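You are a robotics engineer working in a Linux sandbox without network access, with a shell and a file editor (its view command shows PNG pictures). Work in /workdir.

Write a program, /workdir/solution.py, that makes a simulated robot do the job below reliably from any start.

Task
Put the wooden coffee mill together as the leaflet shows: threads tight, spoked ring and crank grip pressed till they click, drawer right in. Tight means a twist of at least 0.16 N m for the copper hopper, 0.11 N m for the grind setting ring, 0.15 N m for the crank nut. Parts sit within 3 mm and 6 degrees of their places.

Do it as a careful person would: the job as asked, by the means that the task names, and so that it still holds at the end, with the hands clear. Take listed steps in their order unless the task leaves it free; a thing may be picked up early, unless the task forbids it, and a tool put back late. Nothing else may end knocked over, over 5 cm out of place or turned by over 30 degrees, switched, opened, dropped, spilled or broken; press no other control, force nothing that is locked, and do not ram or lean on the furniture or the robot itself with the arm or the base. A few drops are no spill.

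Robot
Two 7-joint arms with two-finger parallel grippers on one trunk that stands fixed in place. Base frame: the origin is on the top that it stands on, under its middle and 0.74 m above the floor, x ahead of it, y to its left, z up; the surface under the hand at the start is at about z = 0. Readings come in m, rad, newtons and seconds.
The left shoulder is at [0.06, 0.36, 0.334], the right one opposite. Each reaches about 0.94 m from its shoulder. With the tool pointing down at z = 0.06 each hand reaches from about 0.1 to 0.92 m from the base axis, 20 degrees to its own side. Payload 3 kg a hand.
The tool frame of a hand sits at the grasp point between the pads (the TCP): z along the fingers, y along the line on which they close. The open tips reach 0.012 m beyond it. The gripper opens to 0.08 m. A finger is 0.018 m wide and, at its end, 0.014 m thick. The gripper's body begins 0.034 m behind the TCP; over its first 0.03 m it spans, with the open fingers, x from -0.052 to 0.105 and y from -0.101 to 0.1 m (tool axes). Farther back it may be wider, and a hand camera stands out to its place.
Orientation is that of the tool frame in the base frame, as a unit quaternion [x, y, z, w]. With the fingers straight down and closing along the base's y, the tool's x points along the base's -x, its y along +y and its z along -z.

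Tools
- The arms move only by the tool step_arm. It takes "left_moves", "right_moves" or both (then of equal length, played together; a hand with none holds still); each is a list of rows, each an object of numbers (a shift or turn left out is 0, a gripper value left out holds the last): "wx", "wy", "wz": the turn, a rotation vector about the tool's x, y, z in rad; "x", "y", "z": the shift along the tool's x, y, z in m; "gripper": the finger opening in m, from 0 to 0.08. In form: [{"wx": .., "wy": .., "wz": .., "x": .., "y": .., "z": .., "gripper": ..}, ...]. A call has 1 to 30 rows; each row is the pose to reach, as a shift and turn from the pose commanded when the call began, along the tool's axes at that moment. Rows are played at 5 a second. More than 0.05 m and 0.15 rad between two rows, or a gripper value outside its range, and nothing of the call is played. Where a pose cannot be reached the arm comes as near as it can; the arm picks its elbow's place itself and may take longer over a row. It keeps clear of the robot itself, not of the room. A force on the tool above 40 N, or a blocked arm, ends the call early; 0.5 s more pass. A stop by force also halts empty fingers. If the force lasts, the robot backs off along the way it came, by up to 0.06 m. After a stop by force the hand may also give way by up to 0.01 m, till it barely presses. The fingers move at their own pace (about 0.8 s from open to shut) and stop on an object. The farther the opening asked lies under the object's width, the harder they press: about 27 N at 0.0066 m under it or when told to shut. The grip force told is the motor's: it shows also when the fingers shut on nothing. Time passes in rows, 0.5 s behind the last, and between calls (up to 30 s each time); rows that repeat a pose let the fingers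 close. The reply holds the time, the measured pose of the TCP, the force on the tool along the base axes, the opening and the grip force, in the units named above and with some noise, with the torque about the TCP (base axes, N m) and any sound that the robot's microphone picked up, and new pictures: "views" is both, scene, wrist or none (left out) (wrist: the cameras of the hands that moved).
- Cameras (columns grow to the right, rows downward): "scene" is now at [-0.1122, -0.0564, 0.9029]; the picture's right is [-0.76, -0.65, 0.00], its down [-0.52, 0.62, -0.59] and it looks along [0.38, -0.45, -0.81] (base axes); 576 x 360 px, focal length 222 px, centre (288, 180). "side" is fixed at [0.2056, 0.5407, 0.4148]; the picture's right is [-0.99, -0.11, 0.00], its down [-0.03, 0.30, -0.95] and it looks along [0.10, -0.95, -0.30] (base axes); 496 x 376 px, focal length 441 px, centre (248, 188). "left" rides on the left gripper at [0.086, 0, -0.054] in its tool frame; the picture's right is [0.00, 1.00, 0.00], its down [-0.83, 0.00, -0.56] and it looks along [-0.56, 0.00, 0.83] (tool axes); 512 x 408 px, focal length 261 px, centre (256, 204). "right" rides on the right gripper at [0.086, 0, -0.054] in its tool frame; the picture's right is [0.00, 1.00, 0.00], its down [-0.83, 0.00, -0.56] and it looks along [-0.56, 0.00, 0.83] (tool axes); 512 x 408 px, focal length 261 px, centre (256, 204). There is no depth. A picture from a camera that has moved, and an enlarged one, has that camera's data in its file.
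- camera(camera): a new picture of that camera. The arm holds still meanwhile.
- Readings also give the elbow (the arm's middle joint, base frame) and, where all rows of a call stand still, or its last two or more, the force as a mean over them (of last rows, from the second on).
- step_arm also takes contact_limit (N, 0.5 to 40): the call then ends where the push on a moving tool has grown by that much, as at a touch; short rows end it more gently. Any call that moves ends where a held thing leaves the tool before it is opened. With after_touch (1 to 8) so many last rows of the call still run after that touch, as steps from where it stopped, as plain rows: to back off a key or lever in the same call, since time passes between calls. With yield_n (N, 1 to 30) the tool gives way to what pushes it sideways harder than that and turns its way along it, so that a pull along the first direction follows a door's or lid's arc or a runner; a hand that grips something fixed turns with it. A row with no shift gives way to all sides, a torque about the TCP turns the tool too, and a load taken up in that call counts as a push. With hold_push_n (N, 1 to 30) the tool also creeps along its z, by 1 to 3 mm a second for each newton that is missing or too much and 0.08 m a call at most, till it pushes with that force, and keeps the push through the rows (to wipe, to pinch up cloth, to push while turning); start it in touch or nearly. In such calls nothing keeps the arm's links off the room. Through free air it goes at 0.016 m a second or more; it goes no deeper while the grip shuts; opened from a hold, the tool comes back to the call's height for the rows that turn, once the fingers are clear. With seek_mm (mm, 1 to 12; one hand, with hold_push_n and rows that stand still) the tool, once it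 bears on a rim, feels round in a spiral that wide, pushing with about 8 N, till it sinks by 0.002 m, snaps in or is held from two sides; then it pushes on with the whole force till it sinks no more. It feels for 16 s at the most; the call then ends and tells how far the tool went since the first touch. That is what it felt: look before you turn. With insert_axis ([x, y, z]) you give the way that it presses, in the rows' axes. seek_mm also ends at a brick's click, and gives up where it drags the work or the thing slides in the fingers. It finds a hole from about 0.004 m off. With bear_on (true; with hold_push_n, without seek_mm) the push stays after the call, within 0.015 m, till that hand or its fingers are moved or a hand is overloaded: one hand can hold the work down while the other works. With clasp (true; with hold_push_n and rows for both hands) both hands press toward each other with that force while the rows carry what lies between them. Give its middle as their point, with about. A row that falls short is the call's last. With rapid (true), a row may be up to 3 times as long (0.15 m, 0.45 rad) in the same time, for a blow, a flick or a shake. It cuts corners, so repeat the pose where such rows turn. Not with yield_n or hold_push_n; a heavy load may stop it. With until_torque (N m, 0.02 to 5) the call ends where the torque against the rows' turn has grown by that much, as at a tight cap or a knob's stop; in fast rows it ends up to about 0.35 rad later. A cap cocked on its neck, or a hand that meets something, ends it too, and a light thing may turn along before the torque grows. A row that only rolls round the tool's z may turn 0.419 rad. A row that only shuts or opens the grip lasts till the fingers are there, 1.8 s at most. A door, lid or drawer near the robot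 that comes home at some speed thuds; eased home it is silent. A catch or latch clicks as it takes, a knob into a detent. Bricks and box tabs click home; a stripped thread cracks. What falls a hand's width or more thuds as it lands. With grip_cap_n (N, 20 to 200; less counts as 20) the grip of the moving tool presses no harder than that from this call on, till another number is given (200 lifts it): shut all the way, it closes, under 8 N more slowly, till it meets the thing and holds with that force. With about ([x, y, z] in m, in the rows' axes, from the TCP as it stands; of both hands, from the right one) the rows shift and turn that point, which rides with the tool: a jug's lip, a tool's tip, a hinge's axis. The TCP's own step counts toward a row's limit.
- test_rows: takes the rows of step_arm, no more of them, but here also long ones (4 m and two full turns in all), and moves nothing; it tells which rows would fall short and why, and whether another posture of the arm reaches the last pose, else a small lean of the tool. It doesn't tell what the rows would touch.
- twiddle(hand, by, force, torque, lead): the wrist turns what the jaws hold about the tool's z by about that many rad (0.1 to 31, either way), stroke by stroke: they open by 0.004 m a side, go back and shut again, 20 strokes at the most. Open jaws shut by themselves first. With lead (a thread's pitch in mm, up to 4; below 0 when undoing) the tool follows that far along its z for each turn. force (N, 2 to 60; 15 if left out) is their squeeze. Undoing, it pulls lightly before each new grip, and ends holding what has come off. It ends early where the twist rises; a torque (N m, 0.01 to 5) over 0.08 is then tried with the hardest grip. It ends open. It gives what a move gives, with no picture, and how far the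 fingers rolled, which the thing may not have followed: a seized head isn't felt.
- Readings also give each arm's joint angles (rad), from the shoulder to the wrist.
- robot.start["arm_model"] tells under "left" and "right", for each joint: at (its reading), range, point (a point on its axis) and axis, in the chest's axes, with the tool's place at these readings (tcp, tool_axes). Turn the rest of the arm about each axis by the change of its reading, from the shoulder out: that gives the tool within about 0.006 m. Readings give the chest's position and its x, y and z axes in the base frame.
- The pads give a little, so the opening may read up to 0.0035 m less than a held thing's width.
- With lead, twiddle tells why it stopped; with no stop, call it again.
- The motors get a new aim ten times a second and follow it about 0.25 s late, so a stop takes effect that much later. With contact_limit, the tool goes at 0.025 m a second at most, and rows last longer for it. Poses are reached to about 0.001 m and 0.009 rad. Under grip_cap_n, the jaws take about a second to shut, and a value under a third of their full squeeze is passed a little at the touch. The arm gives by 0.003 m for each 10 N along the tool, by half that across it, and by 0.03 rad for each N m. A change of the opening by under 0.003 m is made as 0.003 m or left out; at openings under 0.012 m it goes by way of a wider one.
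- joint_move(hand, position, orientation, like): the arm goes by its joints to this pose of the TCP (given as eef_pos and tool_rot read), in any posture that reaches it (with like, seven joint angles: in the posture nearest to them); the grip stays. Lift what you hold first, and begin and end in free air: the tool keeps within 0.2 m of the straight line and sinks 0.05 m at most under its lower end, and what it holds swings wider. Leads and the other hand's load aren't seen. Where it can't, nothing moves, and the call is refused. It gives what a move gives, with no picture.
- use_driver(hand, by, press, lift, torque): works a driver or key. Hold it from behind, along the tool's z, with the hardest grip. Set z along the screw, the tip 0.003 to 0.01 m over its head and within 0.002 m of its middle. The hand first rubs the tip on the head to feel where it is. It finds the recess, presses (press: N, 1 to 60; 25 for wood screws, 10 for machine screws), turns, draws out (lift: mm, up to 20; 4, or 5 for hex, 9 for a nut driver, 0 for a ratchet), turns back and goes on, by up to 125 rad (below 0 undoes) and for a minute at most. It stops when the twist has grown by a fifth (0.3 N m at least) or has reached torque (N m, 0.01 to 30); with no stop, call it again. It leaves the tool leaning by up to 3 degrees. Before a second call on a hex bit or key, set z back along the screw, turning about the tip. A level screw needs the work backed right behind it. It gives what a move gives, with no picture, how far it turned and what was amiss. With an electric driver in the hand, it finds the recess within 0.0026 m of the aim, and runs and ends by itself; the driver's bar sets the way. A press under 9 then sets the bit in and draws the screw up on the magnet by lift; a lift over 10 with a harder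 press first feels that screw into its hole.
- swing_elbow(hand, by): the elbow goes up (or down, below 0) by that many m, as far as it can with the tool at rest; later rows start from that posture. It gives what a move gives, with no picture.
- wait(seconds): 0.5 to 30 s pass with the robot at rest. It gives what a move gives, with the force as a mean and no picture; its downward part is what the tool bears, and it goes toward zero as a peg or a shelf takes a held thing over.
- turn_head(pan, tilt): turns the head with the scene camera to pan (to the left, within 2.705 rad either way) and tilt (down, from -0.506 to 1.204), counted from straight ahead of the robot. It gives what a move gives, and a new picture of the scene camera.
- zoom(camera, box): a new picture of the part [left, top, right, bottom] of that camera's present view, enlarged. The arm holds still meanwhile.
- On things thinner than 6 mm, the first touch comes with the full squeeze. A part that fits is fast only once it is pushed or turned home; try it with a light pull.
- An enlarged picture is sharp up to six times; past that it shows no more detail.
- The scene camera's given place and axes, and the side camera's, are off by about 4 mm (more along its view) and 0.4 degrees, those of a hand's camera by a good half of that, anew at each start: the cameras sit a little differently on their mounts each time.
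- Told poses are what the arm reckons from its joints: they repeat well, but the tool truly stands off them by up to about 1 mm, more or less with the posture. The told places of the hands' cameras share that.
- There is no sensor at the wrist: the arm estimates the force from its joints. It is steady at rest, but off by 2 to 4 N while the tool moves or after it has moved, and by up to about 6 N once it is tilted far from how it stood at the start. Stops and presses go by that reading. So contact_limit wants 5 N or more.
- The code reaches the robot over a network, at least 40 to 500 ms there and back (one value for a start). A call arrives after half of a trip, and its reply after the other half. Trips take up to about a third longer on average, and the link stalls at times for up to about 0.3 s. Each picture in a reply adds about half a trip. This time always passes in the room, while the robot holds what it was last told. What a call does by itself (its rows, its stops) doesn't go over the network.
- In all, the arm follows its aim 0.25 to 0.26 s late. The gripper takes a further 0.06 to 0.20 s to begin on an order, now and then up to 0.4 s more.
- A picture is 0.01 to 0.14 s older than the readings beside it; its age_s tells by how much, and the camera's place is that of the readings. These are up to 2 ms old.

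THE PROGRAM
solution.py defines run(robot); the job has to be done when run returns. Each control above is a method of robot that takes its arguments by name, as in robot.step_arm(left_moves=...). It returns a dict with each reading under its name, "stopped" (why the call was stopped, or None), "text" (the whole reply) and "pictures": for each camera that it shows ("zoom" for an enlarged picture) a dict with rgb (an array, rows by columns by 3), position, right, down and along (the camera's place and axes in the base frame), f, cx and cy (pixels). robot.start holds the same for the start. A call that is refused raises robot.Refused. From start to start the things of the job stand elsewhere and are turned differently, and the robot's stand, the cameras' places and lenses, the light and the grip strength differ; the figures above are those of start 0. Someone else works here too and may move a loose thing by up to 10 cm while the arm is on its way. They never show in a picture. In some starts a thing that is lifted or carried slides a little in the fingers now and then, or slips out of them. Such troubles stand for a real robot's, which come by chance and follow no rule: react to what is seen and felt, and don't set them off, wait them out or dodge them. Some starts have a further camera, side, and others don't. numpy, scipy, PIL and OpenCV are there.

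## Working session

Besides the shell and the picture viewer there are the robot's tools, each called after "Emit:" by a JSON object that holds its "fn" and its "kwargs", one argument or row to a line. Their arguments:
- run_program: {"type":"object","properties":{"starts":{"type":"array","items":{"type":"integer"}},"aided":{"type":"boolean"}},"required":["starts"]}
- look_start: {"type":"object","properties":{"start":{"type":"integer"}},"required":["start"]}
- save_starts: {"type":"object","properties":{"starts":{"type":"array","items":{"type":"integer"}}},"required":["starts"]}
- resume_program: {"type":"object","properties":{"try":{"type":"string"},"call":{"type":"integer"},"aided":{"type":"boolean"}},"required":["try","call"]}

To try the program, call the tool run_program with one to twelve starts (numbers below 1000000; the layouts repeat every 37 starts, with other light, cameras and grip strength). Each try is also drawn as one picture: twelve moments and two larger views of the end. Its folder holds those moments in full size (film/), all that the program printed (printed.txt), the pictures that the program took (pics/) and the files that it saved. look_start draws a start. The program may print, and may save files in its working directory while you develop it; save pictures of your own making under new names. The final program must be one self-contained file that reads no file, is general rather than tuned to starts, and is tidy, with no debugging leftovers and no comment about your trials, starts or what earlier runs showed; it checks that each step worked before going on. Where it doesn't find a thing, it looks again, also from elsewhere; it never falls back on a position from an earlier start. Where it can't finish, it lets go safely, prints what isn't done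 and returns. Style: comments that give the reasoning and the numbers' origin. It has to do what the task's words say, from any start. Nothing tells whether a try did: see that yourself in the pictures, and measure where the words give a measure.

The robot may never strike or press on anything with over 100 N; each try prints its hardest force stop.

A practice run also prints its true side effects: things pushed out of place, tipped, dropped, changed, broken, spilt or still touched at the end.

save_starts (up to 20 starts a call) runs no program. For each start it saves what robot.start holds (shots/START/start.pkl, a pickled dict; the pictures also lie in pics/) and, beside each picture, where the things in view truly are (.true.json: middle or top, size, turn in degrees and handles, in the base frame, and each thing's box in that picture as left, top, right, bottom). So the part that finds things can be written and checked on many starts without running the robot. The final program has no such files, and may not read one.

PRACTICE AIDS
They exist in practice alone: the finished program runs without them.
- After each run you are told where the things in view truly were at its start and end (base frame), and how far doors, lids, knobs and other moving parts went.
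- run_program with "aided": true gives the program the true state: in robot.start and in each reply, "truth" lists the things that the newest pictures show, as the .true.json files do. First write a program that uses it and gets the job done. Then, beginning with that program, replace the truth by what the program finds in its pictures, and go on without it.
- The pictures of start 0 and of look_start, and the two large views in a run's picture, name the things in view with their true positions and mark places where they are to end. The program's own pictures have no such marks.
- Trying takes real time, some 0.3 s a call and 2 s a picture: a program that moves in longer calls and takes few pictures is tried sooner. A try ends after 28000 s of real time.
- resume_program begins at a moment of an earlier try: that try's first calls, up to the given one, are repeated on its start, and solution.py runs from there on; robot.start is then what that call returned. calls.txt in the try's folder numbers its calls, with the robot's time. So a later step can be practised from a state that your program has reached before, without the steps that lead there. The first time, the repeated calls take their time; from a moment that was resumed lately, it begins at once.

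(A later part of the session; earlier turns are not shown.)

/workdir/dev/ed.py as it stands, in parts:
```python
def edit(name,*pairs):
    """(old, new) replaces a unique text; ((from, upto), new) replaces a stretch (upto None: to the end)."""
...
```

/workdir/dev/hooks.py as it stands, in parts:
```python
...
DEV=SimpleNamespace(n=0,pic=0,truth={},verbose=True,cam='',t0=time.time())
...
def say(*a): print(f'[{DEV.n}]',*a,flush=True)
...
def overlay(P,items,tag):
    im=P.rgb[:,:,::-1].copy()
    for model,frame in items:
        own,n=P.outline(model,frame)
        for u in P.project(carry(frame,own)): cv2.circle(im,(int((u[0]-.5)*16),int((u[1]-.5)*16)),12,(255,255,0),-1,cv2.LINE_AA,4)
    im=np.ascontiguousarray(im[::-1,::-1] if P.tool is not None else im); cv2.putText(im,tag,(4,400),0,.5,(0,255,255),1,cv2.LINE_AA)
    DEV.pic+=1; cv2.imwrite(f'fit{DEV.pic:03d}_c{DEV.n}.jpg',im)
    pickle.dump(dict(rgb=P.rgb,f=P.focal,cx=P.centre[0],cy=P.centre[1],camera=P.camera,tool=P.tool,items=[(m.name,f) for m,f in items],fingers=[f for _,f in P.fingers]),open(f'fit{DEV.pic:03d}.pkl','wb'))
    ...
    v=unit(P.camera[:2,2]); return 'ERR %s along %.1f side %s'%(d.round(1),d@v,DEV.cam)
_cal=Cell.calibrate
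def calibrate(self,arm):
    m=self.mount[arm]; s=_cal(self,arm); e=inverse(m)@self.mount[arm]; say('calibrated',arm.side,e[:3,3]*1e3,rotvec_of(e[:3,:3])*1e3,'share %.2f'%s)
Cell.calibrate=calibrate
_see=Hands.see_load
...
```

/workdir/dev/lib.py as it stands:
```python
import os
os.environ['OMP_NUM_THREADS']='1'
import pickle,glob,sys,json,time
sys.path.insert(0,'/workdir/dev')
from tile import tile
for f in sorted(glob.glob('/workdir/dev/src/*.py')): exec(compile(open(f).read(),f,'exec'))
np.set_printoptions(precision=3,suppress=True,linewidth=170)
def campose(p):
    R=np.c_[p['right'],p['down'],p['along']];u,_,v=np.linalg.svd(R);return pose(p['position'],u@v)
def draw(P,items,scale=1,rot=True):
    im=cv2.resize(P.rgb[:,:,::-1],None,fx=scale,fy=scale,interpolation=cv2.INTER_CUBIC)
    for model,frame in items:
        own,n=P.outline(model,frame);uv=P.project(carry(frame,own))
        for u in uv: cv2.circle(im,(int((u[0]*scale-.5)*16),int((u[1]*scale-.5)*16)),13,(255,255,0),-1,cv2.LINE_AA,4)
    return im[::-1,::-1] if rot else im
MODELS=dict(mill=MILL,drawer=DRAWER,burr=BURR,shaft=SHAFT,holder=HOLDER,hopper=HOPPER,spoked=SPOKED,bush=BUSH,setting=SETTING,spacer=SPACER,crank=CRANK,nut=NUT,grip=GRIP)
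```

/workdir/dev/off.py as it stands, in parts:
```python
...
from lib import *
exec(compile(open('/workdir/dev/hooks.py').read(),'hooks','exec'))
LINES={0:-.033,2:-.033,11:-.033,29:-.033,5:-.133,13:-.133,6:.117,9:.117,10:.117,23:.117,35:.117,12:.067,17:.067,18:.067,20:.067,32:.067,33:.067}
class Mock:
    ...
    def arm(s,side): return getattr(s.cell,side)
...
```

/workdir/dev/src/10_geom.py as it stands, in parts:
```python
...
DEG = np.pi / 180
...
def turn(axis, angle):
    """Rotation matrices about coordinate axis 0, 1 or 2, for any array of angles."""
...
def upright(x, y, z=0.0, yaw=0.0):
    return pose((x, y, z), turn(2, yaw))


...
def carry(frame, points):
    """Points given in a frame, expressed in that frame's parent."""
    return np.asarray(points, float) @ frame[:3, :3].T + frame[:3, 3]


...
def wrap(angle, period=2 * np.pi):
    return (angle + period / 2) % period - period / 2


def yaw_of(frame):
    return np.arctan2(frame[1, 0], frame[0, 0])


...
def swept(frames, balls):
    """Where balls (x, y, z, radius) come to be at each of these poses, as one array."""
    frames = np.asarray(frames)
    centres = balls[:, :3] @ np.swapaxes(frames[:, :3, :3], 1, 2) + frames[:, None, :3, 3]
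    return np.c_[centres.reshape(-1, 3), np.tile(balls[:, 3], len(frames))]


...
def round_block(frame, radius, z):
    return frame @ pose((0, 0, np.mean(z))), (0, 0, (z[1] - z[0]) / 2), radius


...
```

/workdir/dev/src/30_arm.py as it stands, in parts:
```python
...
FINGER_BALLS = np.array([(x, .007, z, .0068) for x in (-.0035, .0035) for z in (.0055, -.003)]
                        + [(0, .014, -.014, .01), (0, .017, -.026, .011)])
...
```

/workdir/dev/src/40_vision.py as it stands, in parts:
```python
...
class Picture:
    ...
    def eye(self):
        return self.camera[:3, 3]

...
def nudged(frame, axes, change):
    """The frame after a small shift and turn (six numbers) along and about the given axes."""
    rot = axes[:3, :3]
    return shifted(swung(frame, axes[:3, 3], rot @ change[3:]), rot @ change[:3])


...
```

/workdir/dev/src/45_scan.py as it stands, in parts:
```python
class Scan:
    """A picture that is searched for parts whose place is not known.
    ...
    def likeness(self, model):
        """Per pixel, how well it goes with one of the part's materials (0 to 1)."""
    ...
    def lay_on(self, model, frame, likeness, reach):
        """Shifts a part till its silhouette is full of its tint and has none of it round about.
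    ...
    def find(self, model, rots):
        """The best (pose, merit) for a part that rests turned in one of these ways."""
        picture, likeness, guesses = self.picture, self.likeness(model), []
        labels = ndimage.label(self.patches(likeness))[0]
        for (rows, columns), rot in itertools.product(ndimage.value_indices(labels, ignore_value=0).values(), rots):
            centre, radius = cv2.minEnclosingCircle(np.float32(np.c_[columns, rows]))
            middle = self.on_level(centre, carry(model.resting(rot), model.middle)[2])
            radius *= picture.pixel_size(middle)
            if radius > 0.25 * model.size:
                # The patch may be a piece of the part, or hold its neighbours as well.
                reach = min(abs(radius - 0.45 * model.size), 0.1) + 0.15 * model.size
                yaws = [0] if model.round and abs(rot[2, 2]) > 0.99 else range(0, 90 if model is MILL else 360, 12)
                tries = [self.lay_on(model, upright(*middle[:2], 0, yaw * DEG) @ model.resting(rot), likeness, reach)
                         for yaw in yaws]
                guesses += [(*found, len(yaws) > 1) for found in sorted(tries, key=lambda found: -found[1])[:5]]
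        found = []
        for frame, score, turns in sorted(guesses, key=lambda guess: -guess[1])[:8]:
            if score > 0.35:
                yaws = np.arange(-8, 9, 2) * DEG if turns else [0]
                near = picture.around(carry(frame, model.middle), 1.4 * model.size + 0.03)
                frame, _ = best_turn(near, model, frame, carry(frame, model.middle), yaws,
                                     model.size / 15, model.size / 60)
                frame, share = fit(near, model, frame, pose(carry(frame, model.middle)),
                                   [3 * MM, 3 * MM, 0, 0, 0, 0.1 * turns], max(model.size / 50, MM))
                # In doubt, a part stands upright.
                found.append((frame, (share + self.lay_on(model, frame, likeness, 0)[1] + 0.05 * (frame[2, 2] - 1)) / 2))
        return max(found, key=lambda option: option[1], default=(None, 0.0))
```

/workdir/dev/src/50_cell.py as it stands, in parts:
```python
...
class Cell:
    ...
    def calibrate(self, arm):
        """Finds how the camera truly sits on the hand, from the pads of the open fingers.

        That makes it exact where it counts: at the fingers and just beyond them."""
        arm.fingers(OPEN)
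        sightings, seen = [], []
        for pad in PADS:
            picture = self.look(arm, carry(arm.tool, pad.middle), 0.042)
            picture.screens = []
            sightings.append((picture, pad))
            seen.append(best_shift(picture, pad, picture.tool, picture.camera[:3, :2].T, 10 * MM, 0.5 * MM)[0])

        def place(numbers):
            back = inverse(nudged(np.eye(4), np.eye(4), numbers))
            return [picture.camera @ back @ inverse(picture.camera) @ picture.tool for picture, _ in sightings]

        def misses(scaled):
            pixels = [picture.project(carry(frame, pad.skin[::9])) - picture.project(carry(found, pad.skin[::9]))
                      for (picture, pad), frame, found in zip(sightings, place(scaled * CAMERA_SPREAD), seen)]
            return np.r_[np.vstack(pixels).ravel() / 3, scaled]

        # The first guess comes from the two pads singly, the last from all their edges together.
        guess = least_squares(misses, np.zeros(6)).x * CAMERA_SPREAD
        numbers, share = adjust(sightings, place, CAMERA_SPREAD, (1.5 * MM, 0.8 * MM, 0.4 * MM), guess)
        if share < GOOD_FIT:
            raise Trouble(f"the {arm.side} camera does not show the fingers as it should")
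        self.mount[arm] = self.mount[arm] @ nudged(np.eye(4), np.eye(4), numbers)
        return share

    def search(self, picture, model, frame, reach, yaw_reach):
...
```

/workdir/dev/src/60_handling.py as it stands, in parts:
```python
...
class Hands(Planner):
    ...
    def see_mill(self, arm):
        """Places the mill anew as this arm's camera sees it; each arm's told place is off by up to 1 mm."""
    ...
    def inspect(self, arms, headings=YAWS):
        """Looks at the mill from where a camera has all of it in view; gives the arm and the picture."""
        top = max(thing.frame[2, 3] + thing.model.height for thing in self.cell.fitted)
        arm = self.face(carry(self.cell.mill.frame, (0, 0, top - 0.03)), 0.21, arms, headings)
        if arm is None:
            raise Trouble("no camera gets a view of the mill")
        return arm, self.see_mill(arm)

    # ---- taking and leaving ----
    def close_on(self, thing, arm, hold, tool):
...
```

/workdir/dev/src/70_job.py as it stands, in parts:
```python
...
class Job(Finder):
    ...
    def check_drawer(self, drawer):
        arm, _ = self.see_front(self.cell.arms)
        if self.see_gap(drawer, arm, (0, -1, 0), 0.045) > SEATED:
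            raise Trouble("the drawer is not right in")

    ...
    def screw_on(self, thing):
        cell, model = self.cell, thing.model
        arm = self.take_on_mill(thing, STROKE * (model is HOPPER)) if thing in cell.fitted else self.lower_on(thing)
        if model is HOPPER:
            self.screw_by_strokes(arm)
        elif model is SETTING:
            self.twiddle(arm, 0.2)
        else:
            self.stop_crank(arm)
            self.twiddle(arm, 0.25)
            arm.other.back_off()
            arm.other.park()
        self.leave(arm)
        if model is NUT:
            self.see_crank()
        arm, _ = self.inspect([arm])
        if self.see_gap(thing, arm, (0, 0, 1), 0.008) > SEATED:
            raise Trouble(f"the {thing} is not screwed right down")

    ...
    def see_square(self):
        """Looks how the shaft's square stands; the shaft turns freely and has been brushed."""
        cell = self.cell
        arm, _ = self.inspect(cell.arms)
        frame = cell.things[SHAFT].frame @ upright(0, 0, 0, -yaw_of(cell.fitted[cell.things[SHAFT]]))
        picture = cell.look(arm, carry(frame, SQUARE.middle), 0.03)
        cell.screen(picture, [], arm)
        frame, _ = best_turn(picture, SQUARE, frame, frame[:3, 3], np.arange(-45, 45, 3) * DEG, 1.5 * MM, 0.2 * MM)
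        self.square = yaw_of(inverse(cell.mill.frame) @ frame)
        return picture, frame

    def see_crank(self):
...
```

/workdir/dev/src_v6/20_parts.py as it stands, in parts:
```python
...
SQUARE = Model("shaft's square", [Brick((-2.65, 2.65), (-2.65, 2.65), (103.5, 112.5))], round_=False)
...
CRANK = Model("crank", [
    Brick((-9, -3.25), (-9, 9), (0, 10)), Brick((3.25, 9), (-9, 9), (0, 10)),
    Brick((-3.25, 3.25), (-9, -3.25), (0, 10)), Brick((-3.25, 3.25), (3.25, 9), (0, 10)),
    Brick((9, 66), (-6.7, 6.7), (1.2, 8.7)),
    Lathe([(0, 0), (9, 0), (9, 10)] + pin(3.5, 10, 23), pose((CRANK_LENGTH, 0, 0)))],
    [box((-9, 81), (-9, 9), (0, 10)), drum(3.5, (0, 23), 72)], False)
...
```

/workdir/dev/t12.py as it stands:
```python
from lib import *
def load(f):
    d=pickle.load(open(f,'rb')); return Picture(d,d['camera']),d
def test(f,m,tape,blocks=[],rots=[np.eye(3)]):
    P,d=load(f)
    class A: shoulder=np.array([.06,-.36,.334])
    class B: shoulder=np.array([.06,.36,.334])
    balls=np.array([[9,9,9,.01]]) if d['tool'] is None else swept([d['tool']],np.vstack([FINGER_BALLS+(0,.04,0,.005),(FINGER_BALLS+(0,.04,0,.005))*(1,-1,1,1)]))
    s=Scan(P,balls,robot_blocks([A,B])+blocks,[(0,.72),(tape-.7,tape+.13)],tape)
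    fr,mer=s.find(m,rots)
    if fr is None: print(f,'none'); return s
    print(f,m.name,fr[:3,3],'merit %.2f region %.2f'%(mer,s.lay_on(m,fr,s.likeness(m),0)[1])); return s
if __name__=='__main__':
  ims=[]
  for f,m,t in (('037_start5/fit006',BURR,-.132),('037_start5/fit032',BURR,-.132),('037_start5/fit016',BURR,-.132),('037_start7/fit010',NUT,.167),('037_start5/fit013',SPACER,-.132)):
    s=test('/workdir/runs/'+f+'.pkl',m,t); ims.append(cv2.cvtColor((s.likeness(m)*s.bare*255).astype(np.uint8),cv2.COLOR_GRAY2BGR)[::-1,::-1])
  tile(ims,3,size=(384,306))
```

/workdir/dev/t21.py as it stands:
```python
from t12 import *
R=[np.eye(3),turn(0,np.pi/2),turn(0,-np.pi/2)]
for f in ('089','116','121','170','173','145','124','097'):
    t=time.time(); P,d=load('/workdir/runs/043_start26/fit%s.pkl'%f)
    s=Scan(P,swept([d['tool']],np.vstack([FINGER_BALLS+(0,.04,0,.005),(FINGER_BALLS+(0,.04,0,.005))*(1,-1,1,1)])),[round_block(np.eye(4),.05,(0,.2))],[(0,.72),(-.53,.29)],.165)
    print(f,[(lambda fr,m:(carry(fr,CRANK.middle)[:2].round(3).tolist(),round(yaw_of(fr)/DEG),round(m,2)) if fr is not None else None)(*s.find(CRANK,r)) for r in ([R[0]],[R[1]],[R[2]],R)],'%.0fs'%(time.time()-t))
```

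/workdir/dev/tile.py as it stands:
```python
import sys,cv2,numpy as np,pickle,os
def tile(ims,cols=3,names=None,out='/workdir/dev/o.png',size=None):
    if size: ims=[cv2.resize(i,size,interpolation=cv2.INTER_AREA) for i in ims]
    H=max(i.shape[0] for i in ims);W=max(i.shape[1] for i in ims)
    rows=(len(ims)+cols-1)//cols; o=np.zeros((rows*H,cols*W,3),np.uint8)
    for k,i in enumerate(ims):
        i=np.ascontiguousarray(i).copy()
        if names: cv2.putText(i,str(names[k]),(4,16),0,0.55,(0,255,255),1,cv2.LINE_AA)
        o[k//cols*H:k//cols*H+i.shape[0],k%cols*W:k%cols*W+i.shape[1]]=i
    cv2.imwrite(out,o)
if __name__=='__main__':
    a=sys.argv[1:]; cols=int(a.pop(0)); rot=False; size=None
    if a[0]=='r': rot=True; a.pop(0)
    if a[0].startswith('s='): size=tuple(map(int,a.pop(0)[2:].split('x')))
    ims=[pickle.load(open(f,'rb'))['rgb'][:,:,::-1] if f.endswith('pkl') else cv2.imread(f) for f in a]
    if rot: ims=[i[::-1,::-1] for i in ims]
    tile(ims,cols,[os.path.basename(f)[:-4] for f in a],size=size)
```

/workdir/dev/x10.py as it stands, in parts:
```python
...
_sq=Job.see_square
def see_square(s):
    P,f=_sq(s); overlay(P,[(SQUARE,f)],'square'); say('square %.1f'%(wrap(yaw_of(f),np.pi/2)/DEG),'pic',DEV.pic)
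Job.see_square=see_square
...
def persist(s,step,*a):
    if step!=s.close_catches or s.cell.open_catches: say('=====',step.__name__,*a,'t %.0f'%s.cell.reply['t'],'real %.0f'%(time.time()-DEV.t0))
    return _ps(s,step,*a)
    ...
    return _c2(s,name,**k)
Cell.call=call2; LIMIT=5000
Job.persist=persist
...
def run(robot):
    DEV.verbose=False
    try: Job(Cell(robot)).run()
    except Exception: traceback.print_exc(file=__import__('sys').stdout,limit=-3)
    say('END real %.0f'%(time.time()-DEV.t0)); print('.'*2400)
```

View /workdir/dev/o.png

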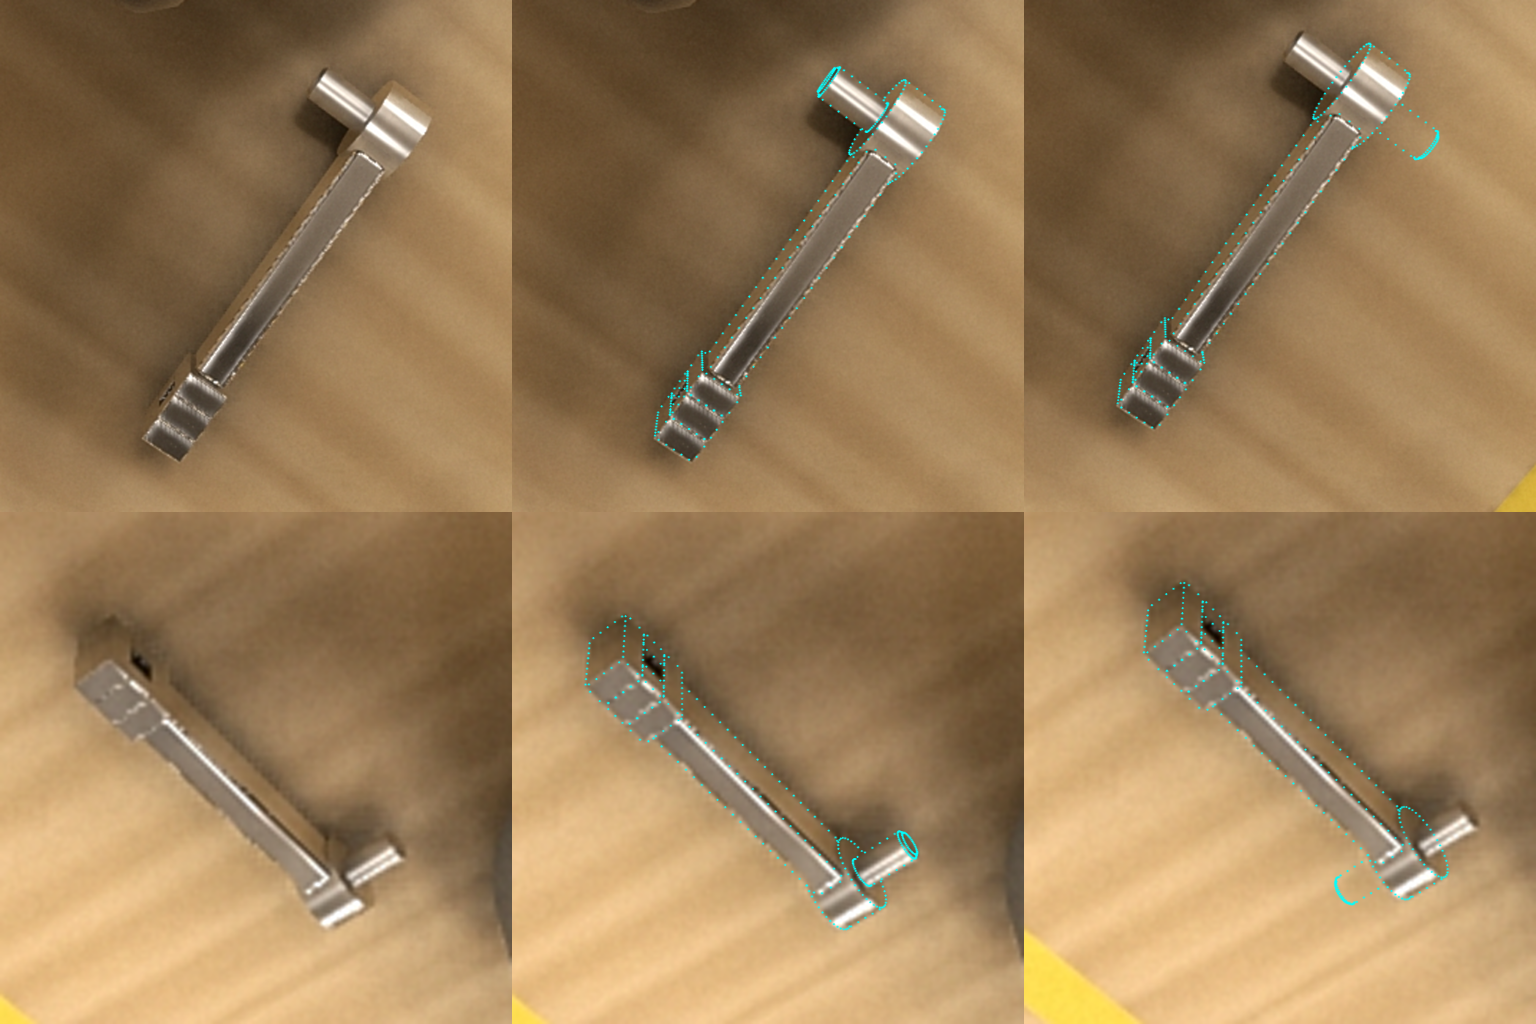

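```bash
cd /workdir; python3 - <<'E'
import sys; sys.path.insert(0,'dev'); from ed import edit
edit('45_scan.py',
("""                                     model.size / 15, model.size / 60)""","""                                     model.size / (9 if model is CRANK else 15), model.size / 60)"""),
("""                # In doubt, a part stands upright.
                found.append((frame, (share + self.lay_on(model, frame, likeness, 0)[1] + 0.05 * (frame[2, 2] - 1)) / 2))
""","""                # The crank's flat sides mirror the table, so its tint counts less. In doubt, a part stands upright.
                weight, tint = 0.3 if model is CRANK else 0.5, self.lay_on(model, frame, likeness, 0)[1]
                found.append((frame, share + weight * (tint - share) + 0.025 * (frame[2, 2] - 1)))
"""))
edit('50_cell.py',("""        self.mount[arm] = self.mount[arm] @ nudged(np.eye(4), np.eye(4), numbers)
        return share
""","""        self.mount[arm] = self.mount[arm] @ nudged(np.eye(4), np.eye(4), numbers)
"""))
edit('60_handling.py',("""has all of it in view; gives the arm and the picture.""","""has all of it in view; gives the arm."""),
("        return arm, self.see_mill(arm)\n","        self.see_mill(arm)\n        return arm\n"))
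s=open('dev/src/70_job.py').read()
s=s.replace("arm, _ = self.inspect","arm = self.inspect").replace("arm, _ = self.see_front","arm = self.see_front").replace("        return picture, frame\n","")
open('dev/src/70_job.py','w').write(s)
s=open('dev/hooks.py').read()
s=s.replace("m=self.mount[arm]; s=_cal(self,arm);","m=self.mount[arm]; _cal(self,arm);").replace(",'share %.2f'%s)\nCell.calibrate",")\nCell.calibrate")
open('dev/hooks.py','w').write(s)
s=open('dev/x10.py').read()
s=s.replace("""P,f=_sq(s); overlay(P,[(SQUARE,f)],'square'); say('square %.1f'%(wrap(yaw_of(f),np.pi/2)/DEG),'pic',DEV.pic)""","_sq(s); say('square %.1f'%(s.square/DEG))")
s=s.replace("if step!=s.close_catches or s.cell.open_catches: say(","if step!=s.close_catches or s.cell.open_catches: say(").replace("LIMIT=5000","LIMIT=4300")
s=s.replace("say('END real %.0f'%(time.time()-DEV.t0))","say('END real %.0f'%(time.time()-DEV.t0),'cpu %.0f'%time.process_time(),'MB',__import__('resource').getrusage(0).ru_maxrss//1024)")
open('dev/x10.py','w').write(s)
E
grep -n "inspect(\|see_front(" dev/src/*.py; cd dev; timeout 100 python3 t21.py 2>&1 | sed 's/np.float64//g' & (timeout 200 python3 feas.py 19 2>&1 | grep -i "move\|RESULT\|MOCK\|Error"); wait; awk 'length>120{print FILENAME":"FNR": "length}' src/*.py
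```

```text
dev/src/60_handling.py:107:    def inspect(self, arms, headings=YAWS):
dev/src/65_survey.py:234:            self.inspect(cell.arms)
dev/src/70_job.py:103:    def see_front(self, arms):
dev/src/70_job.py:104:        return self.inspect(arms, yaw_of(self.cell.mill.frame) + np.array([90, 65, 115, 40, 140]) * DEG)
dev/src/70_job.py:111:        self.see_front([arm])       # now, since the drawer in the hand hides the mill
dev/src/70_job.py:138:            self.see_front([way.arm])
dev/src/70_job.py:152:        arm = self.see_front(self.cell.arms)
dev/src/70_job.py:355:        arm = self.inspect([arm])
dev/src/70_job.py:409:            arm = self.inspect(cell.arms)
dev/src/70_job.py:420:        arm = self.inspect(cell.arms)
dev/src/70_job.py:431:        arm = self.inspect(cell.arms)
089 [([0.09, 0.068], 0, (0.66)), ([0.092, 0.075], -180, (0.66)), ([0.093, 0.062], 180, (0.75)), ([0.093, 0.062], 180, (0.75))] 16s
116 [([0.096, 0.065], 178, (0.63)), ([0.092, 0.069], -171, (0.63)), ([0.093, 0.062], 180, (0.71)), ([0.093, 0.062], 180, (0.71))] 9s
121 [([0.094, 0.066], 5, (0.62)), ([0.093, 0.074], -180, (0.62)), ([0.093, 0.061], -180, (0.73)), ([0.093, 0.061], -180, (0.73))] 9s
170 [([0.095, 0.066], 5, (0.68)), ([0.092, 0.075], -180, (0.61)), ([0.093, 0.062], -180, (0.72)), ([0.093, 0.062], -180, (0.72))] 8s
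173 [([0.091, 0.072], -176, (0.56)), ([0.092, 0.075], -180, (0.67)), ([0.098, 0.062], 180, (0.65)), ([0.092, 0.075], -180, (0.67))] 8s
145 [([0.094, 0.064], 3, (0.6)), ([0.094, 0.074], -179, (0.61)), ([0.093, 0.062], -179, (0.69)), ([0.093, 0.062], -179, (0.69))] 15s
124 [([0.096, 0.067], -177, (0.61)), ([0.093, 0.074], 180, (0.61)), ([0.093, 0.062], -180, (0.74)), ([0.093, 0.062], -180, (0.74))] 9s
097 [([0.097, 0.064], 177, (0.62)), ([0.094, 0.061], 0, (0.57)), ([0.093, 0.061], 180, (0.78)), ([0.093, 0.061], 180, (0.78))] 15s
[0]   move ring burr left cost 0.9+1.2 w42 pitch 0 skew 0 in way [] [ 0.21 -0.13] -> [0.27 0.01] 8.1s
[14]   move grind setting ring left cost 1.6+1.2 w40 pitch 20 skew 0 in way [] [ 0.28 -0.11] -> [0.36 0.02] 4.4s
[52]   move crank spacer right cost 1.4+1.4 w20 pitch 0 skew 0 in way [] [ 0.5  -0.18] -> [ 0.2  -0.04] 2.4s
[244]   move crank nut left cost 0.7+0.9 w24 pitch 20 skew 0 in way [] [ 0.46 -0.  ] -> [ 0.29 -0.01] 3.5s
[281]   move crank grip left cost 4.9+1.4 w29 pitch 55 skew 0 in way [] [0.22 0.13] -> [ 0.29 -0.01] 2.5s
RESULT 19 ok 128s 345 calls
src/40_vision.py:55: 122
src/45_scan.py:56: 121
src/55_planning.py:26: 121
src/55_planning.py:161: 122
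src/60_handling.py:101: 124
src/65_survey.py:42: 121
src/65_survey.py:51: 121
src/65_survey.py:75: 123
src/70_job.py:44: 122
src/70_job.py:577: 123
```

```bash
cd /workdir/dev; cat > t23.py <<'E'
from t12 import *
import lib
_bt=best_turn
def bt(P,m,fr,c,y,r,s):
    f,sc=_bt(P,m,fr,c,y,r,s); print(carry(fr,m.middle)[:2],round(yaw_of(fr)/DEG),'->',carry(f,m.middle)[:2],round(yaw_of(f)/DEG),'%.2f'%sc); return f,sc
lib.best_turn=bt
P,d=load('/workdir/runs/043_start26/fit173.pkl')
s=Scan(P,swept([d['tool']],np.vstack([FINGER_BALLS+(0,.04,0,.005),(FINGER_BALLS+(0,.04,0,.005))*(1,-1,1,1)])),[round_block(np.eye(4),.05,(0,.2))],[(0,.72),(-.53,.29)],.165)
print(s.find(CRANK,[turn(0,-np.pi/2)])[1])
cv2.imwrite('o.png',np.hstack([(s.likeness(CRANK)*255).astype(np.uint8),s.bare*255]))
E
python3 t23.py
```

```text
[0.093 0.061] 180 -> [0.097 0.061] 180 0.54
[0.096 0.075] 0 -> [0.09  0.075] 0 0.44
0.6521174669265747
```

View /workdir/dev/o.png

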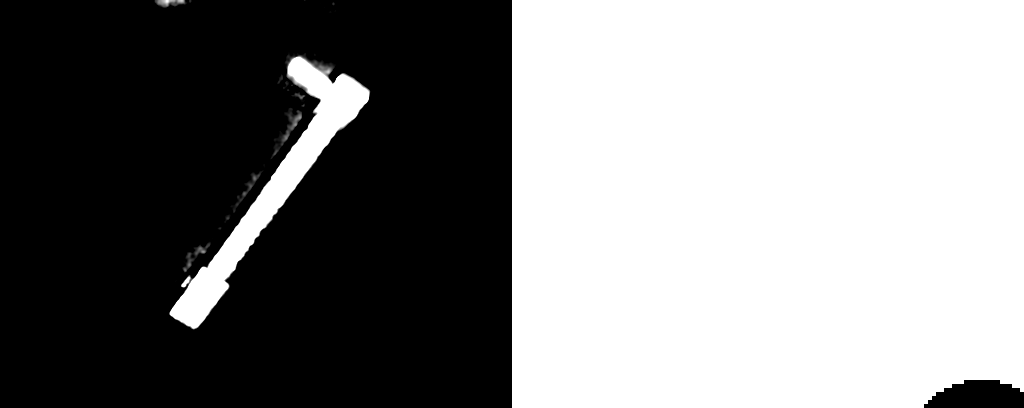

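Emit:
{"fn": "run_program", "kwargs": {
  "starts": [8,5,16,1,19,26,20,36,24,2,9,33],
  "aided": true
}}

```text
start 8: the program ran to its end; ended at 1394 s after 539 calls; force stops 0; side effects: none; picture: runs/044_start8/film.png
truly, at the start (base frame, m): wooden coffee mill middle [0.419, -0.117, 0.04], turned -86.0 degrees; grounds drawer middle [0.246, -0.372, 0.022], turned 53.0 degrees; ring burr middle [0.27, -0.203, 0.01], turned -18.0 degrees; burr shaft middle [0.457, -0.237, 0.066], turned -95.0 degrees; crank spacer middle [0.23, 0.072, 0.004], turned -58.0 degrees; mill crank middle [0.228, 0.003, 0.012], turned 163.0 degrees; copper hopper middle [0.48, 0.011, 0.028], turned 89.0 degrees; spoked bearing ring middle [0.455, 0.115, 0.01], turned -80.0 degrees; grind setting ring middle [0.384, 0.002, 0.01], turned 77.0 degrees; crank nut middle [0.248, -0.139, 0.009], turned 110.0 degrees; crank grip middle [0.294, 0.088, 0.014], turned 117.0 degrees; shaft holder middle [0.454, -0.272, 0.014], turned -95.0 degrees; leaflet middle [0.624, -0.12, 0.133], turned -90.0 degrees; leaflet middle [0.624, 0.435, 0.133], turned -90.0 degrees; mesh filter middle [0.44, 0.25, 0.032], turned -90.0 degrees; walnut post middle [0.475, 0.43, 0.074], turned -90.0 degrees
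truly, at the end (base frame, m): wooden coffee mill middle [0.418, -0.117, 0.04], turned -88.0 degrees; grounds drawer middle [0.397, -0.119, 0.032], turned -88.0 degrees; ring burr middle [0.419, -0.117, 0.08], turned -86.0 degrees; burr shaft middle [0.418, -0.117, 0.121], turned 173.0 degrees; crank spacer middle [0.418, -0.117, 0.156], turned 170.0 degrees; mill crank middle [0.42, -0.154, 0.172], turned -88.0 degrees; copper hopper middle [0.418, -0.117, 0.097], turned -51.0 degrees; spoked bearing ring middle [0.418, -0.117, 0.13], turned -29.0 degrees; grind setting ring middle [0.418, -0.117, 0.142], turned -32.0 degrees; crank nut middle [0.419, -0.118, 0.18], turned 45.0 degrees; crank grip middle [0.421, -0.19, 0.189], turned 17.0 degrees
yaw -88.4 tilt 0.6 share 0.93 
The coffee mill is put together.
[525] END real 2658 cpu 327 MB 360
...................................................................................................................................................................................................................................................................................................................................................................................................................................................................................................................................................................................................................................................................................................................................................................................................................................................................................................................................................................................................................................................................................................................................................................................................................................................................................................................................................................................................................................................................................................................................................................................................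.............................................................................................................................................................................................................................................................................................................................................................................................................................................................................................................................................................................................................................................................................................................................................................................................................................................................................................

start 5: the program ran to its end; ended at 635 s after 286 calls; force stops 0; side effects: none; picture: runs/044_start5/film.png
truly, at the start (base frame, m): wooden coffee mill middle [0.43, -0.422, 0.04], turned -81.0 degrees; grounds drawer middle [0.197, -0.573, 0.022], turned -70.0 degrees; ring burr middle [0.158, -0.451, 0.01], turned 66.0 degrees; burr shaft middle [0.365, -0.546, 0.066], turned -81.0 degrees; bronze bush middle [0.333, -0.607, 0.012], turned 2.0 degrees; crank spacer middle [0.27, -0.198, 0.004], turned 86.0 degrees; mill crank middle [0.22, -0.3, 0.012], turned 121.0 degrees; copper hopper middle [0.445, -0.247, 0.028], turned -96.0 degrees; spoked bearing ring middle [0.454, -0.161, 0.01], turned 22.0 degrees; grind setting ring middle [0.334, -0.253, 0.01], turned 102.0 degrees; crank nut middle [0.456, -0.55, 0.009], turned -44.0 degrees; crank grip middle [0.223, -0.133, 0.014],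 turned 118.0 degrees; mesh filter middle [0.44, -0.05, 0.032], turned -90.0 degrees; shaft holder middle [0.37, -0.58, 0.014], turned -81.0 degrees; walnut post middle [0.475, 0.13, 0.074], turned -90.0 degrees; leaflet middle [0.624, -0.42, 0.133], turned -90.0 degrees
truly, at the end (base frame, m): wooden coffee mill middle [0.431, -0.422, 0.04], turned -114.0 degrees; grounds drawer middle [0.374, -0.396, 0.032], turned -115.0 degrees; ring burr middle [0.158, -0.451, 0.01], turned 66.0 degrees; burr shaft middle [0.365, -0.546, 0.066], turned -81.0 degrees; bronze bush middle [0.333, -0.607, 0.012], turned 2.0 degrees; crank spacer middle [0.27, -0.198, 0.004], turned 86.0 degrees; mill crank middle [0.22, -0.3, 0.012], turned 121.0 degrees; copper hopper middle [0.445, -0.247, 0.028], turned -96.0 degrees; spoked bearing ring middle [0.454, -0.161, 0.01], turned 22.0 degrees; grind setting ring middle [0.334, -0.253, 0.01], turned 102.0 degrees; crank nut middle [0.456, -0.55, 0.009], turned -44.0 degrees; crank grip middle [0.223, -0.133, 0.014], turned 118.0 degrees
grind setting ring, crank spacer, crank, crank nut, crank grip.
[279] END real 1540 cpu 314 MB 426
......................................................................................................................................................................................................................................................................................................................................................................................................................................................................................................................................................................................................................................................................................................................................................................................................................................................................................................................................................................................................................................................................................................................................................................................................................................................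..........................................................................................................................................................................................................................................................................................................................................................................................................................................................................................................................................................................................................................................................................................................................................................................................................................................................................................................................................................................................................................................................................................................................................................................................................................................

start 16: the program ran to its end; ended at 2499 s after 1105 calls; force stops 0; side effects: none; picture: runs/044_start16/film.png
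truly, at the start (base frame, m): wooden coffee mill middle [0.436, -0.118, 0.04], turned -93.0 degrees; grounds drawer middle [0.295, -0.351, 0.022], turned 116.0 degrees; ring burr middle [0.261, -0.201, 0.01], turned -17.0 degrees; burr shaft middle [0.474, -0.247, 0.066], turned -107.0 degrees; bronze bush middle [0.497, -0.314, 0.009], turned -107.0 degrees; crank spacer middle [0.492, 0.077, 0.004], turned -108.0 degrees; mill crank middle [0.193, -0.102, 0.012], turned 96.0 degrees; copper hopper middle [0.459, 0.007, 0.028], turned -159.0 degrees; spoked bearing ring middle [0.363, 0.007, 0.01], turned 101.0 degrees; grind setting ring middle [0.261, -0.129, 0.01], turned 65.0 degrees; crank nut middle [0.344, -0.235, 0.009], turned -125.0 degrees; crank grip middle [0.279, 0.164, 0.014], turned 73.0 degrees; leaflet middle [0.624, -0.12, 0.133], turned -90.0 degrees; shaft holder middle [0.464, -0.281, 0.014], turned -107.0 degrees; mesh filter middle [0.44, 0.25, 0.032], turned -90.0 degrees; teal dripper middle [0.31, 0.239, 0.033], turned -90.0 degrees
truly, at the end (base frame, m): wooden coffee mill middle [0.438, -0.118, 0.04], turned -93.0 degrees; grounds drawer middle [0.417, -0.117, 0.032], turned -93.0 degrees; ring burr middle [0.438, -0.119, 0.08], turned 50.0 degrees; burr shaft middle [0.438, -0.119, 0.121], turned -93.0 degrees; bronze bush middle [0.497, -0.314, 0.009], turned -107.0 degrees; crank spacer middle [0.492, 0.077, 0.004], turned -108.0 degrees; mill crank middle [0.193, -0.102, 0.012], turned 96.0 degrees; copper hopper middle [0.401, -0.01, 0.029], turned -33.0 degrees; spoked bearing ring middle [0.354, 0.014, 0.01], turned 100.0 degrees; grind setting ring middle [0.255, 0.007, 0.01], turned 64.0 degrees; crank nut middle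 [0.344, -0.235, 0.009], turned -125.0 degrees; crank grip middle [0.279, 0.164, 0.014], turned 73.0 degrees; leaflet middle [0.624, -0.12, 0.133], turned -90.0 degrees; shaft holder middle [0.464, -0.281, 0.014], turned -106.0 degrees
^^^^^^^^^^^^^^^^^^^^^^^^^^^^^^^^
RuntimeError: dev time limit
[1075] END real 4300 cpu 1223 MB 374
.................................................................................................................................................................................................................................................................................................................................................................................................................................................................................................................................................................................................................................................................................................................................................................................................................................................................................................................................................................................................................................................................................................................................................................................................................................................................................................................................................................................................................................................................................................................................................................................................................................................................................................................................................................................................................................................................................................................................................................................................................................................................................................................................................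...............................................................................................................................................................................................................................................................................................................................................

start 1: the program ran to its end; ended at 1743 s after 573 calls; force stops 0; side effects: none; picture: runs/044_start1/film.png
truly, at the start (base frame, m): wooden coffee mill middle [0.411, -0.108, 0.04], turned -89.0 degrees; grounds drawer middle [0.213, -0.389, 0.022], turned 155.0 degrees; ring burr middle [0.165, 0.09, 0.01], turned 79.0 degrees; burr shaft middle [0.42, -0.283, 0.066], turned -81.0 degrees; bronze bush middle [0.311, -0.271, 0.012], turned -23.0 degrees; crank spacer middle [0.358, 0.145, 0.004], turned -128.0 degrees; mill crank middle [0.253, -0.072, 0.012], turned 67.0 degrees; copper hopper middle [0.267, -0.172, 0.028], turned 11.0 degrees; spoked bearing ring middle [0.552, 0.115, 0.01], turned -7.0 degrees; grind setting ring middle [0.389, 0.06, 0.01], turned 7.0 degrees; crank nut middle [0.399, -0.006, 0.009], turned -137.0 degrees; crank grip middle [0.301, 0.032, 0.014], turned 40.0 degrees; shaft holder middle [0.425, -0.318, 0.014], turned -81.0 degrees; leaflet middle [0.61, -0.173, 0.133], turned -85.0 degrees; mesh filter middle [0.44, 0.25, 0.032], turned -90.0 degrees; leaflet middle [0.624, 0.435, 0.133], turned -90.0 degrees
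truly, at the end (base frame, m): wooden coffee mill middle [0.411, -0.108, 0.04], turned -93.0 degrees; grounds drawer middle [0.39, -0.108, 0.032], turned -93.0 degrees; ring burr middle [0.412, -0.108, 0.08], turned 85.0 degrees; burr shaft middle [0.411, -0.108, 0.121], turned -11.0 degrees; bronze bush middle [0.411, -0.108, 0.136], turned -137.0 degrees; crank spacer middle [0.411, -0.108, 0.156], turned 56.0 degrees; mill crank middle [0.41, -0.144, 0.173], turned -92.0 degrees; copper hopper middle [0.411, -0.108, 0.097], turned -74.0 degrees; spoked bearing ring middle [0.411, -0.108, 0.13], turned 140.0 degrees; grind setting ring middle [0.411, -0.108, 0.142], turned -105.0 degrees; crank nut middle [0.411, -0.109, 0.18], turned -67.0 degrees; crank grip middle [0.408, -0.18, 0.19], turned 152.0 degrees
yaw -92.2 tilt 0.8 share 0.88 
The coffee mill is put together.
[565] END real 2929 cpu 323 MB 253
..................................................................................................................................................................................................................................................................................................................................................................................................................................................................................................................................................................................................................................................................................................................................................................................................................................................................................................................................................................................................................................................................................................................................................................................................................................................................................................................................................................................................................................................................................................................................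..............................................................................................................................................................................................................................................................................................................................................................................................................................................................................................................................................................................................................................................................................................................................................................................................................................................................................................................................................................

start 19: the program ran to its end; ended at 1217 s after 393 calls; force stops 0; side effects: none; picture: runs/044_start19/film.png
truly, at the start (base frame, m): wooden coffee mill middle [0.4, -0.125, 0.04], turned -90.0 degrees; grounds drawer middle [0.231, -0.241, 0.022], turned -81.0 degrees; ring burr middle [0.213, -0.128, 0.01], turned -110.0 degrees; burr shaft middle [0.469, -0.273, 0.066], turned -88.0 degrees; bronze bush middle [0.514, -0.381, 0.012], turned 107.0 degrees; crank spacer middle [0.504, -0.177, 0.004], turned 96.0 degrees; mill crank middle [0.144, -0.103, 0.012], turned -78.0 degrees; copper hopper middle [0.303, 0.1, 0.028], turned 143.0 degrees; spoked bearing ring middle [0.468, 0.141, 0.01], turned 149.0 degrees; grind setting ring middle [0.282, -0.114, 0.01], turned -78.0 degrees; crank nut middle [0.458, -0.002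, 0.009], turned -65.0 degrees; crank grip middle [0.206, 0.114, 0.014], turned 135.0 degrees; leaflet middle [0.624, -0.12, 0.133], turned -90.0 degrees; shaft holder middle [0.471, -0.307, 0.014], turned -88.0 degrees; mesh filter middle [0.44, 0.25, 0.032], turned -90.0 degrees; teal dripper middle [0.31, 0.239, 0.033], turned -90.0 degrees
truly, at the end (base frame, m): wooden coffee mill middle [0.401, -0.126, 0.04], turned -95.0 degrees; grounds drawer middle [0.38, -0.125, 0.032], turned -95.0 degrees; ring burr middle [0.401, -0.126, 0.08], turned 115.0 degrees; burr shaft middle [0.401, -0.126, 0.121], turned -95.0 degrees; bronze bush middle [0.401, -0.126, 0.136], turned -65.0 degrees; crank spacer middle [0.504, -0.177, 0.004], turned 96.0 degrees; mill crank middle [0.144, -0.103, 0.012], turned -78.0 degrees; copper hopper middle [0.401, -0.126, 0.097], turned -105.0 degrees; spoked bearing ring middle [0.401, -0.126, 0.13], turned 137.0 degrees; grind setting ring middle [0.401, -0.126, 0.142], turned 172.0 degrees; crank nut middle [0.458, -0.002, 0.009], turned -65.0 degrees; crank grip middle [0.206, 0.114, 0.014], turned 135.0 degrees
ts place. Not done: crank spacer, crank, crank nut, crank grip.
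[388] END real 3038 cpu 687 MB 309
.............................................................................................................................................................................................................................................................................................................................................................................................................................................................................................................................................................................................................................................................................................................................................................................................................................................................................................................................................................................................................................................................................................................................................................................................................................................................................................................................................................................................................................................................................................................................................................................................................................................................................................................................................................................................................................................................................................................................................................................................................................................................................................................................................................................................................................................................................................................................................................................................................................................................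...................................

start 26: the simulator could not run this start; take another

start 20: the program ran to its end; ended at 1647 s after 598 calls; force stops 0; side effects: none; picture: runs/044_start20/film.png
truly, at the start (base frame, m): wooden coffee mill middle [0.403, -0.216, 0.04], turned -5.0 degrees; grounds drawer middle [0.229, -0.491, 0.022], turned -15.0 degrees; ring burr middle [0.079, -0.143, 0.01], turned 104.0 degrees; burr shaft middle [0.368, -0.364, 0.066], turned -98.0 degrees; bronze bush middle [0.479, -0.479, 0.012], turned 177.0 degrees; crank spacer middle [0.412, -0.052, 0.004], turned 179.0 degrees; mill crank middle [0.234, -0.08, 0.012], turned -26.0 degrees; copper hopper middle [0.24, -0.201, 0.028], turned -40.0 degrees; spoked bearing ring middle [0.484, 0.051, 0.01], turned 128.0 degrees; grind setting ring middle [0.354, -0.087, 0.01], turned -109.0 degrees; crank nut middle [0.408, 0.02, 0.009], turned -129.0 degrees; crank grip middle [0.248, -0.012, 0.014], turned -81.0 degrees; shaft holder middle [0.363, -0.399, 0.014], turned -98.0 degrees; mesh filter middle [0.44, 0.15, 0.032], turned -90.0 degrees; leaflet middle [0.624, -0.22, 0.133], turned -90.0 degrees; teal dripper middle [0.31, 0.139, 0.033], turned -90.0 degrees
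truly, at the end (base frame, m): wooden coffee mill middle [0.404, -0.213, 0.04], turned -78.0 degrees; grounds drawer middle [0.383, -0.218, 0.032], turned -78.0 degrees; ring burr middle [0.404, -0.214, 0.08], turned -155.0 degrees; burr shaft middle [0.403, -0.214, 0.121], turned 2.0 degrees; bronze bush middle [0.404, -0.214, 0.136], turned 76.0 degrees; crank spacer middle [0.404, -0.214, 0.156], turned -161.0 degrees; mill crank middle [0.411, -0.25, 0.172], turned -79.0 degrees; copper hopper middle [0.404, -0.213, 0.097], turned -130.0 degrees; spoked bearing ring middle [0.403, -0.214, 0.13], turned -72.0 degrees; grind setting ring middle [0.403, -0.214, 0.142], turned -168.0 degrees; crank nut middle [0.404, -0.214, 0.181], turned -54.0 degrees; crank grip middle [0.418, -0.285, 0.189], turned -53.0 degrees
yaw -78.9 tilt 0.6 share 0.87 
The coffee mill is put together.
[591] END real 2969 cpu 382 MB 221
.............................................................................................................................................................................................................................................................................................................................................................................................................................................................................................................................................................................................................................................................................................................................................................................................................................................................................................................................................................................................................................................................................................................................................................................................................................................................................................................................................................................................................................................................................................................................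...................................................................................................................................................................................................................................................................................................................................................................................................................................................................................................................................................................................................................................................................................................................................................................................................................................................................................................................................................................

start 36: the program ran to its end; ended at 1001 s after 451 calls; force stops 0; side effects: none; picture: runs/044_start36/film.png
truly, at the start (base frame, m): wooden coffee mill middle [0.362, -0.13, 0.04], turned 173.0 degrees; grounds drawer middle [0.253, -0.399, 0.022], turned 29.0 degrees; ring burr middle [0.181, -0.073, 0.01], turned -17.0 degrees; burr shaft middle [0.457, -0.277, 0.066], turned -115.0 degrees; bronze bush middle [0.253, -0.113, 0.012], turned 176.0 degrees; crank spacer middle [0.179, 0.023, 0.004], turned -99.0 degrees; mill crank middle [0.293, 0.069, 0.012], turned -4.0 degrees; copper hopper middle [0.165, -0.216, 0.028], turned -14.0 degrees; spoked bearing ring middle [0.496, 0.134, 0.01], turned -79.0 degrees; grind setting ring middle [0.325, -0.009, 0.01], turned -92.0 degrees; crank nut middle [0.431,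 0.04, 0.009], turned -131.0 degrees; crank grip middle [0.146, 0.088, 0.014], turned 78.0 degrees; shaft holder middle [0.442, -0.309, 0.014], turned -115.0 degrees; leaflet middle [0.613, -0.146, 0.133], turned -92.0 degrees; mesh filter middle [0.44, 0.25, 0.032], turned -90.0 degrees
truly, at the end (base frame, m): wooden coffee mill middle [0.379, -0.079, 0.04], turned 158.0 degrees; grounds drawer middle [0.302, -0.385, 0.022], turned 122.0 degrees; ring burr middle [0.181, -0.073, 0.01], turned -17.0 degrees; burr shaft middle [0.457, -0.277, 0.066], turned -115.0 degrees; bronze bush middle [0.253, -0.113, 0.012], turned 176.0 degrees; crank spacer middle [0.179, 0.023, 0.004], turned -99.0 degrees; mill crank middle [0.293, 0.069, 0.012], turned -4.0 degrees; copper hopper middle [0.165, -0.216, 0.028], turned -14.0 degrees; spoked bearing ring middle [0.496, 0.134, 0.01], turned -79.0 degrees; grind setting ring middle [0.321, 0.004, 0.01], turned -80.0 degrees; crank nut middle [0.431, 0.04, 0.009], turned -131.0 degrees; crank grip middle [0.146, 0.088, 0.014], turned 78.0 degrees
grind setting ring, crank spacer, crank, crank nut, crank grip.
[446] END real 1949 cpu 325 MB 318
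................................................................................................................................................................................................................................................................................................................................................................................................................................................................................................................................................................................................................................................................................................................................................................................................................................................................................................................................................................................................................................................................................................................................................................................................................................................................................................................................................................................................................................................................................................................................................................................................................................................................................................................................................................................................................................................................................................................................................................................................................................................................................................................................................................................................................................................................................................................................................................................................................................................................................................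

start 24: the program ran to its end; ended at 2992 s after 1270 calls; force stops 1, the hardest at 55 N; side effects: none; picture: runs/044_start24/film.png
truly, at the start (base frame, m): wooden coffee mill middle [0.408, -0.133, 0.04], turned -89.0 degrees; grounds drawer middle [0.359, -0.439, 0.022], turned 71.0 degrees; ring burr middle [0.186, -0.191, 0.01], turned -43.0 degrees; burr shaft middle [0.437, -0.256, 0.066], turned -99.0 degrees; bronze bush middle [0.336, -0.262, 0.012], turned -137.0 degrees; crank spacer middle [0.352, -0.284, 0.004], turned 89.0 degrees; mill crank middle [0.177, -0.123, 0.012], turned -14.0 degrees; copper hopper middle [0.246, -0.03, 0.028], turned 104.0 degrees; spoked bearing ring middle [0.37, 0.124, 0.01], turned -90.0 degrees; grind setting ring middle [0.403, -0.02, 0.01], turned 113.0 degrees; crank nut middle [0.213, 0.114, 0.009], turned -134.0 degrees; crank grip middle [0.288, 0.066, 0.014], turned -67.0 degrees; leaflet middle [0.605, -0.146, 0.133], turned -92.0 degrees; shaft holder middle [0.431, -0.291, 0.014], turned -99.0 degrees; mesh filter middle [0.44, 0.25, 0.032], turned -90.0 degrees; leaflet middle [0.624, 0.435, 0.133], turned -90.0 degrees
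truly, at the end (base frame, m): wooden coffee mill middle [0.409, -0.133, 0.04], turned -89.0 degrees; grounds drawer middle [0.388, -0.134, 0.032], turned -89.0 degrees; ring burr middle [0.409, -0.132, 0.08], turned -130.0 degrees; burr shaft middle [0.442, -0.282, 0.079], turned -93.0 degrees; bronze bush middle [0.336, -0.262, 0.012], turned -137.0 degrees; crank spacer middle [0.352, -0.284, 0.004], turned 89.0 degrees; mill crank middle [0.177, -0.123, 0.012], turned -14.0 degrees; copper hopper middle [0.246, -0.03, 0.028], turned 104.0 degrees; spoked bearing ring middle [0.37, 0.124, 0.01], turned -90.0 degrees; grind setting ring middle [0.403, -0.02, 0.01], turned 113.0 degrees; crank nut middle [0.213, 0.114, 0.009], turned -134.0 degrees; crank grip middle [0.288, 0.066, 0.014], turned -67.0 degrees; mesh filter middle [0.44, 0.25, 0.032], turned -90.0 degrees; walnut post middle [0.475, 0.43, 0.074], turned -90.0 degrees; teal dripper middle [0.31, 0.239, 0.033], turned -90.0 degrees; leaflet middle [0.624, 0.435, 0.133], turned -90.0 degrees
^^^^^^^^^^^^^^^^^^^^^^^^^^^^^^^^
RuntimeError: dev time limit
[1238] END real 4300 cpu 1013 MB 367
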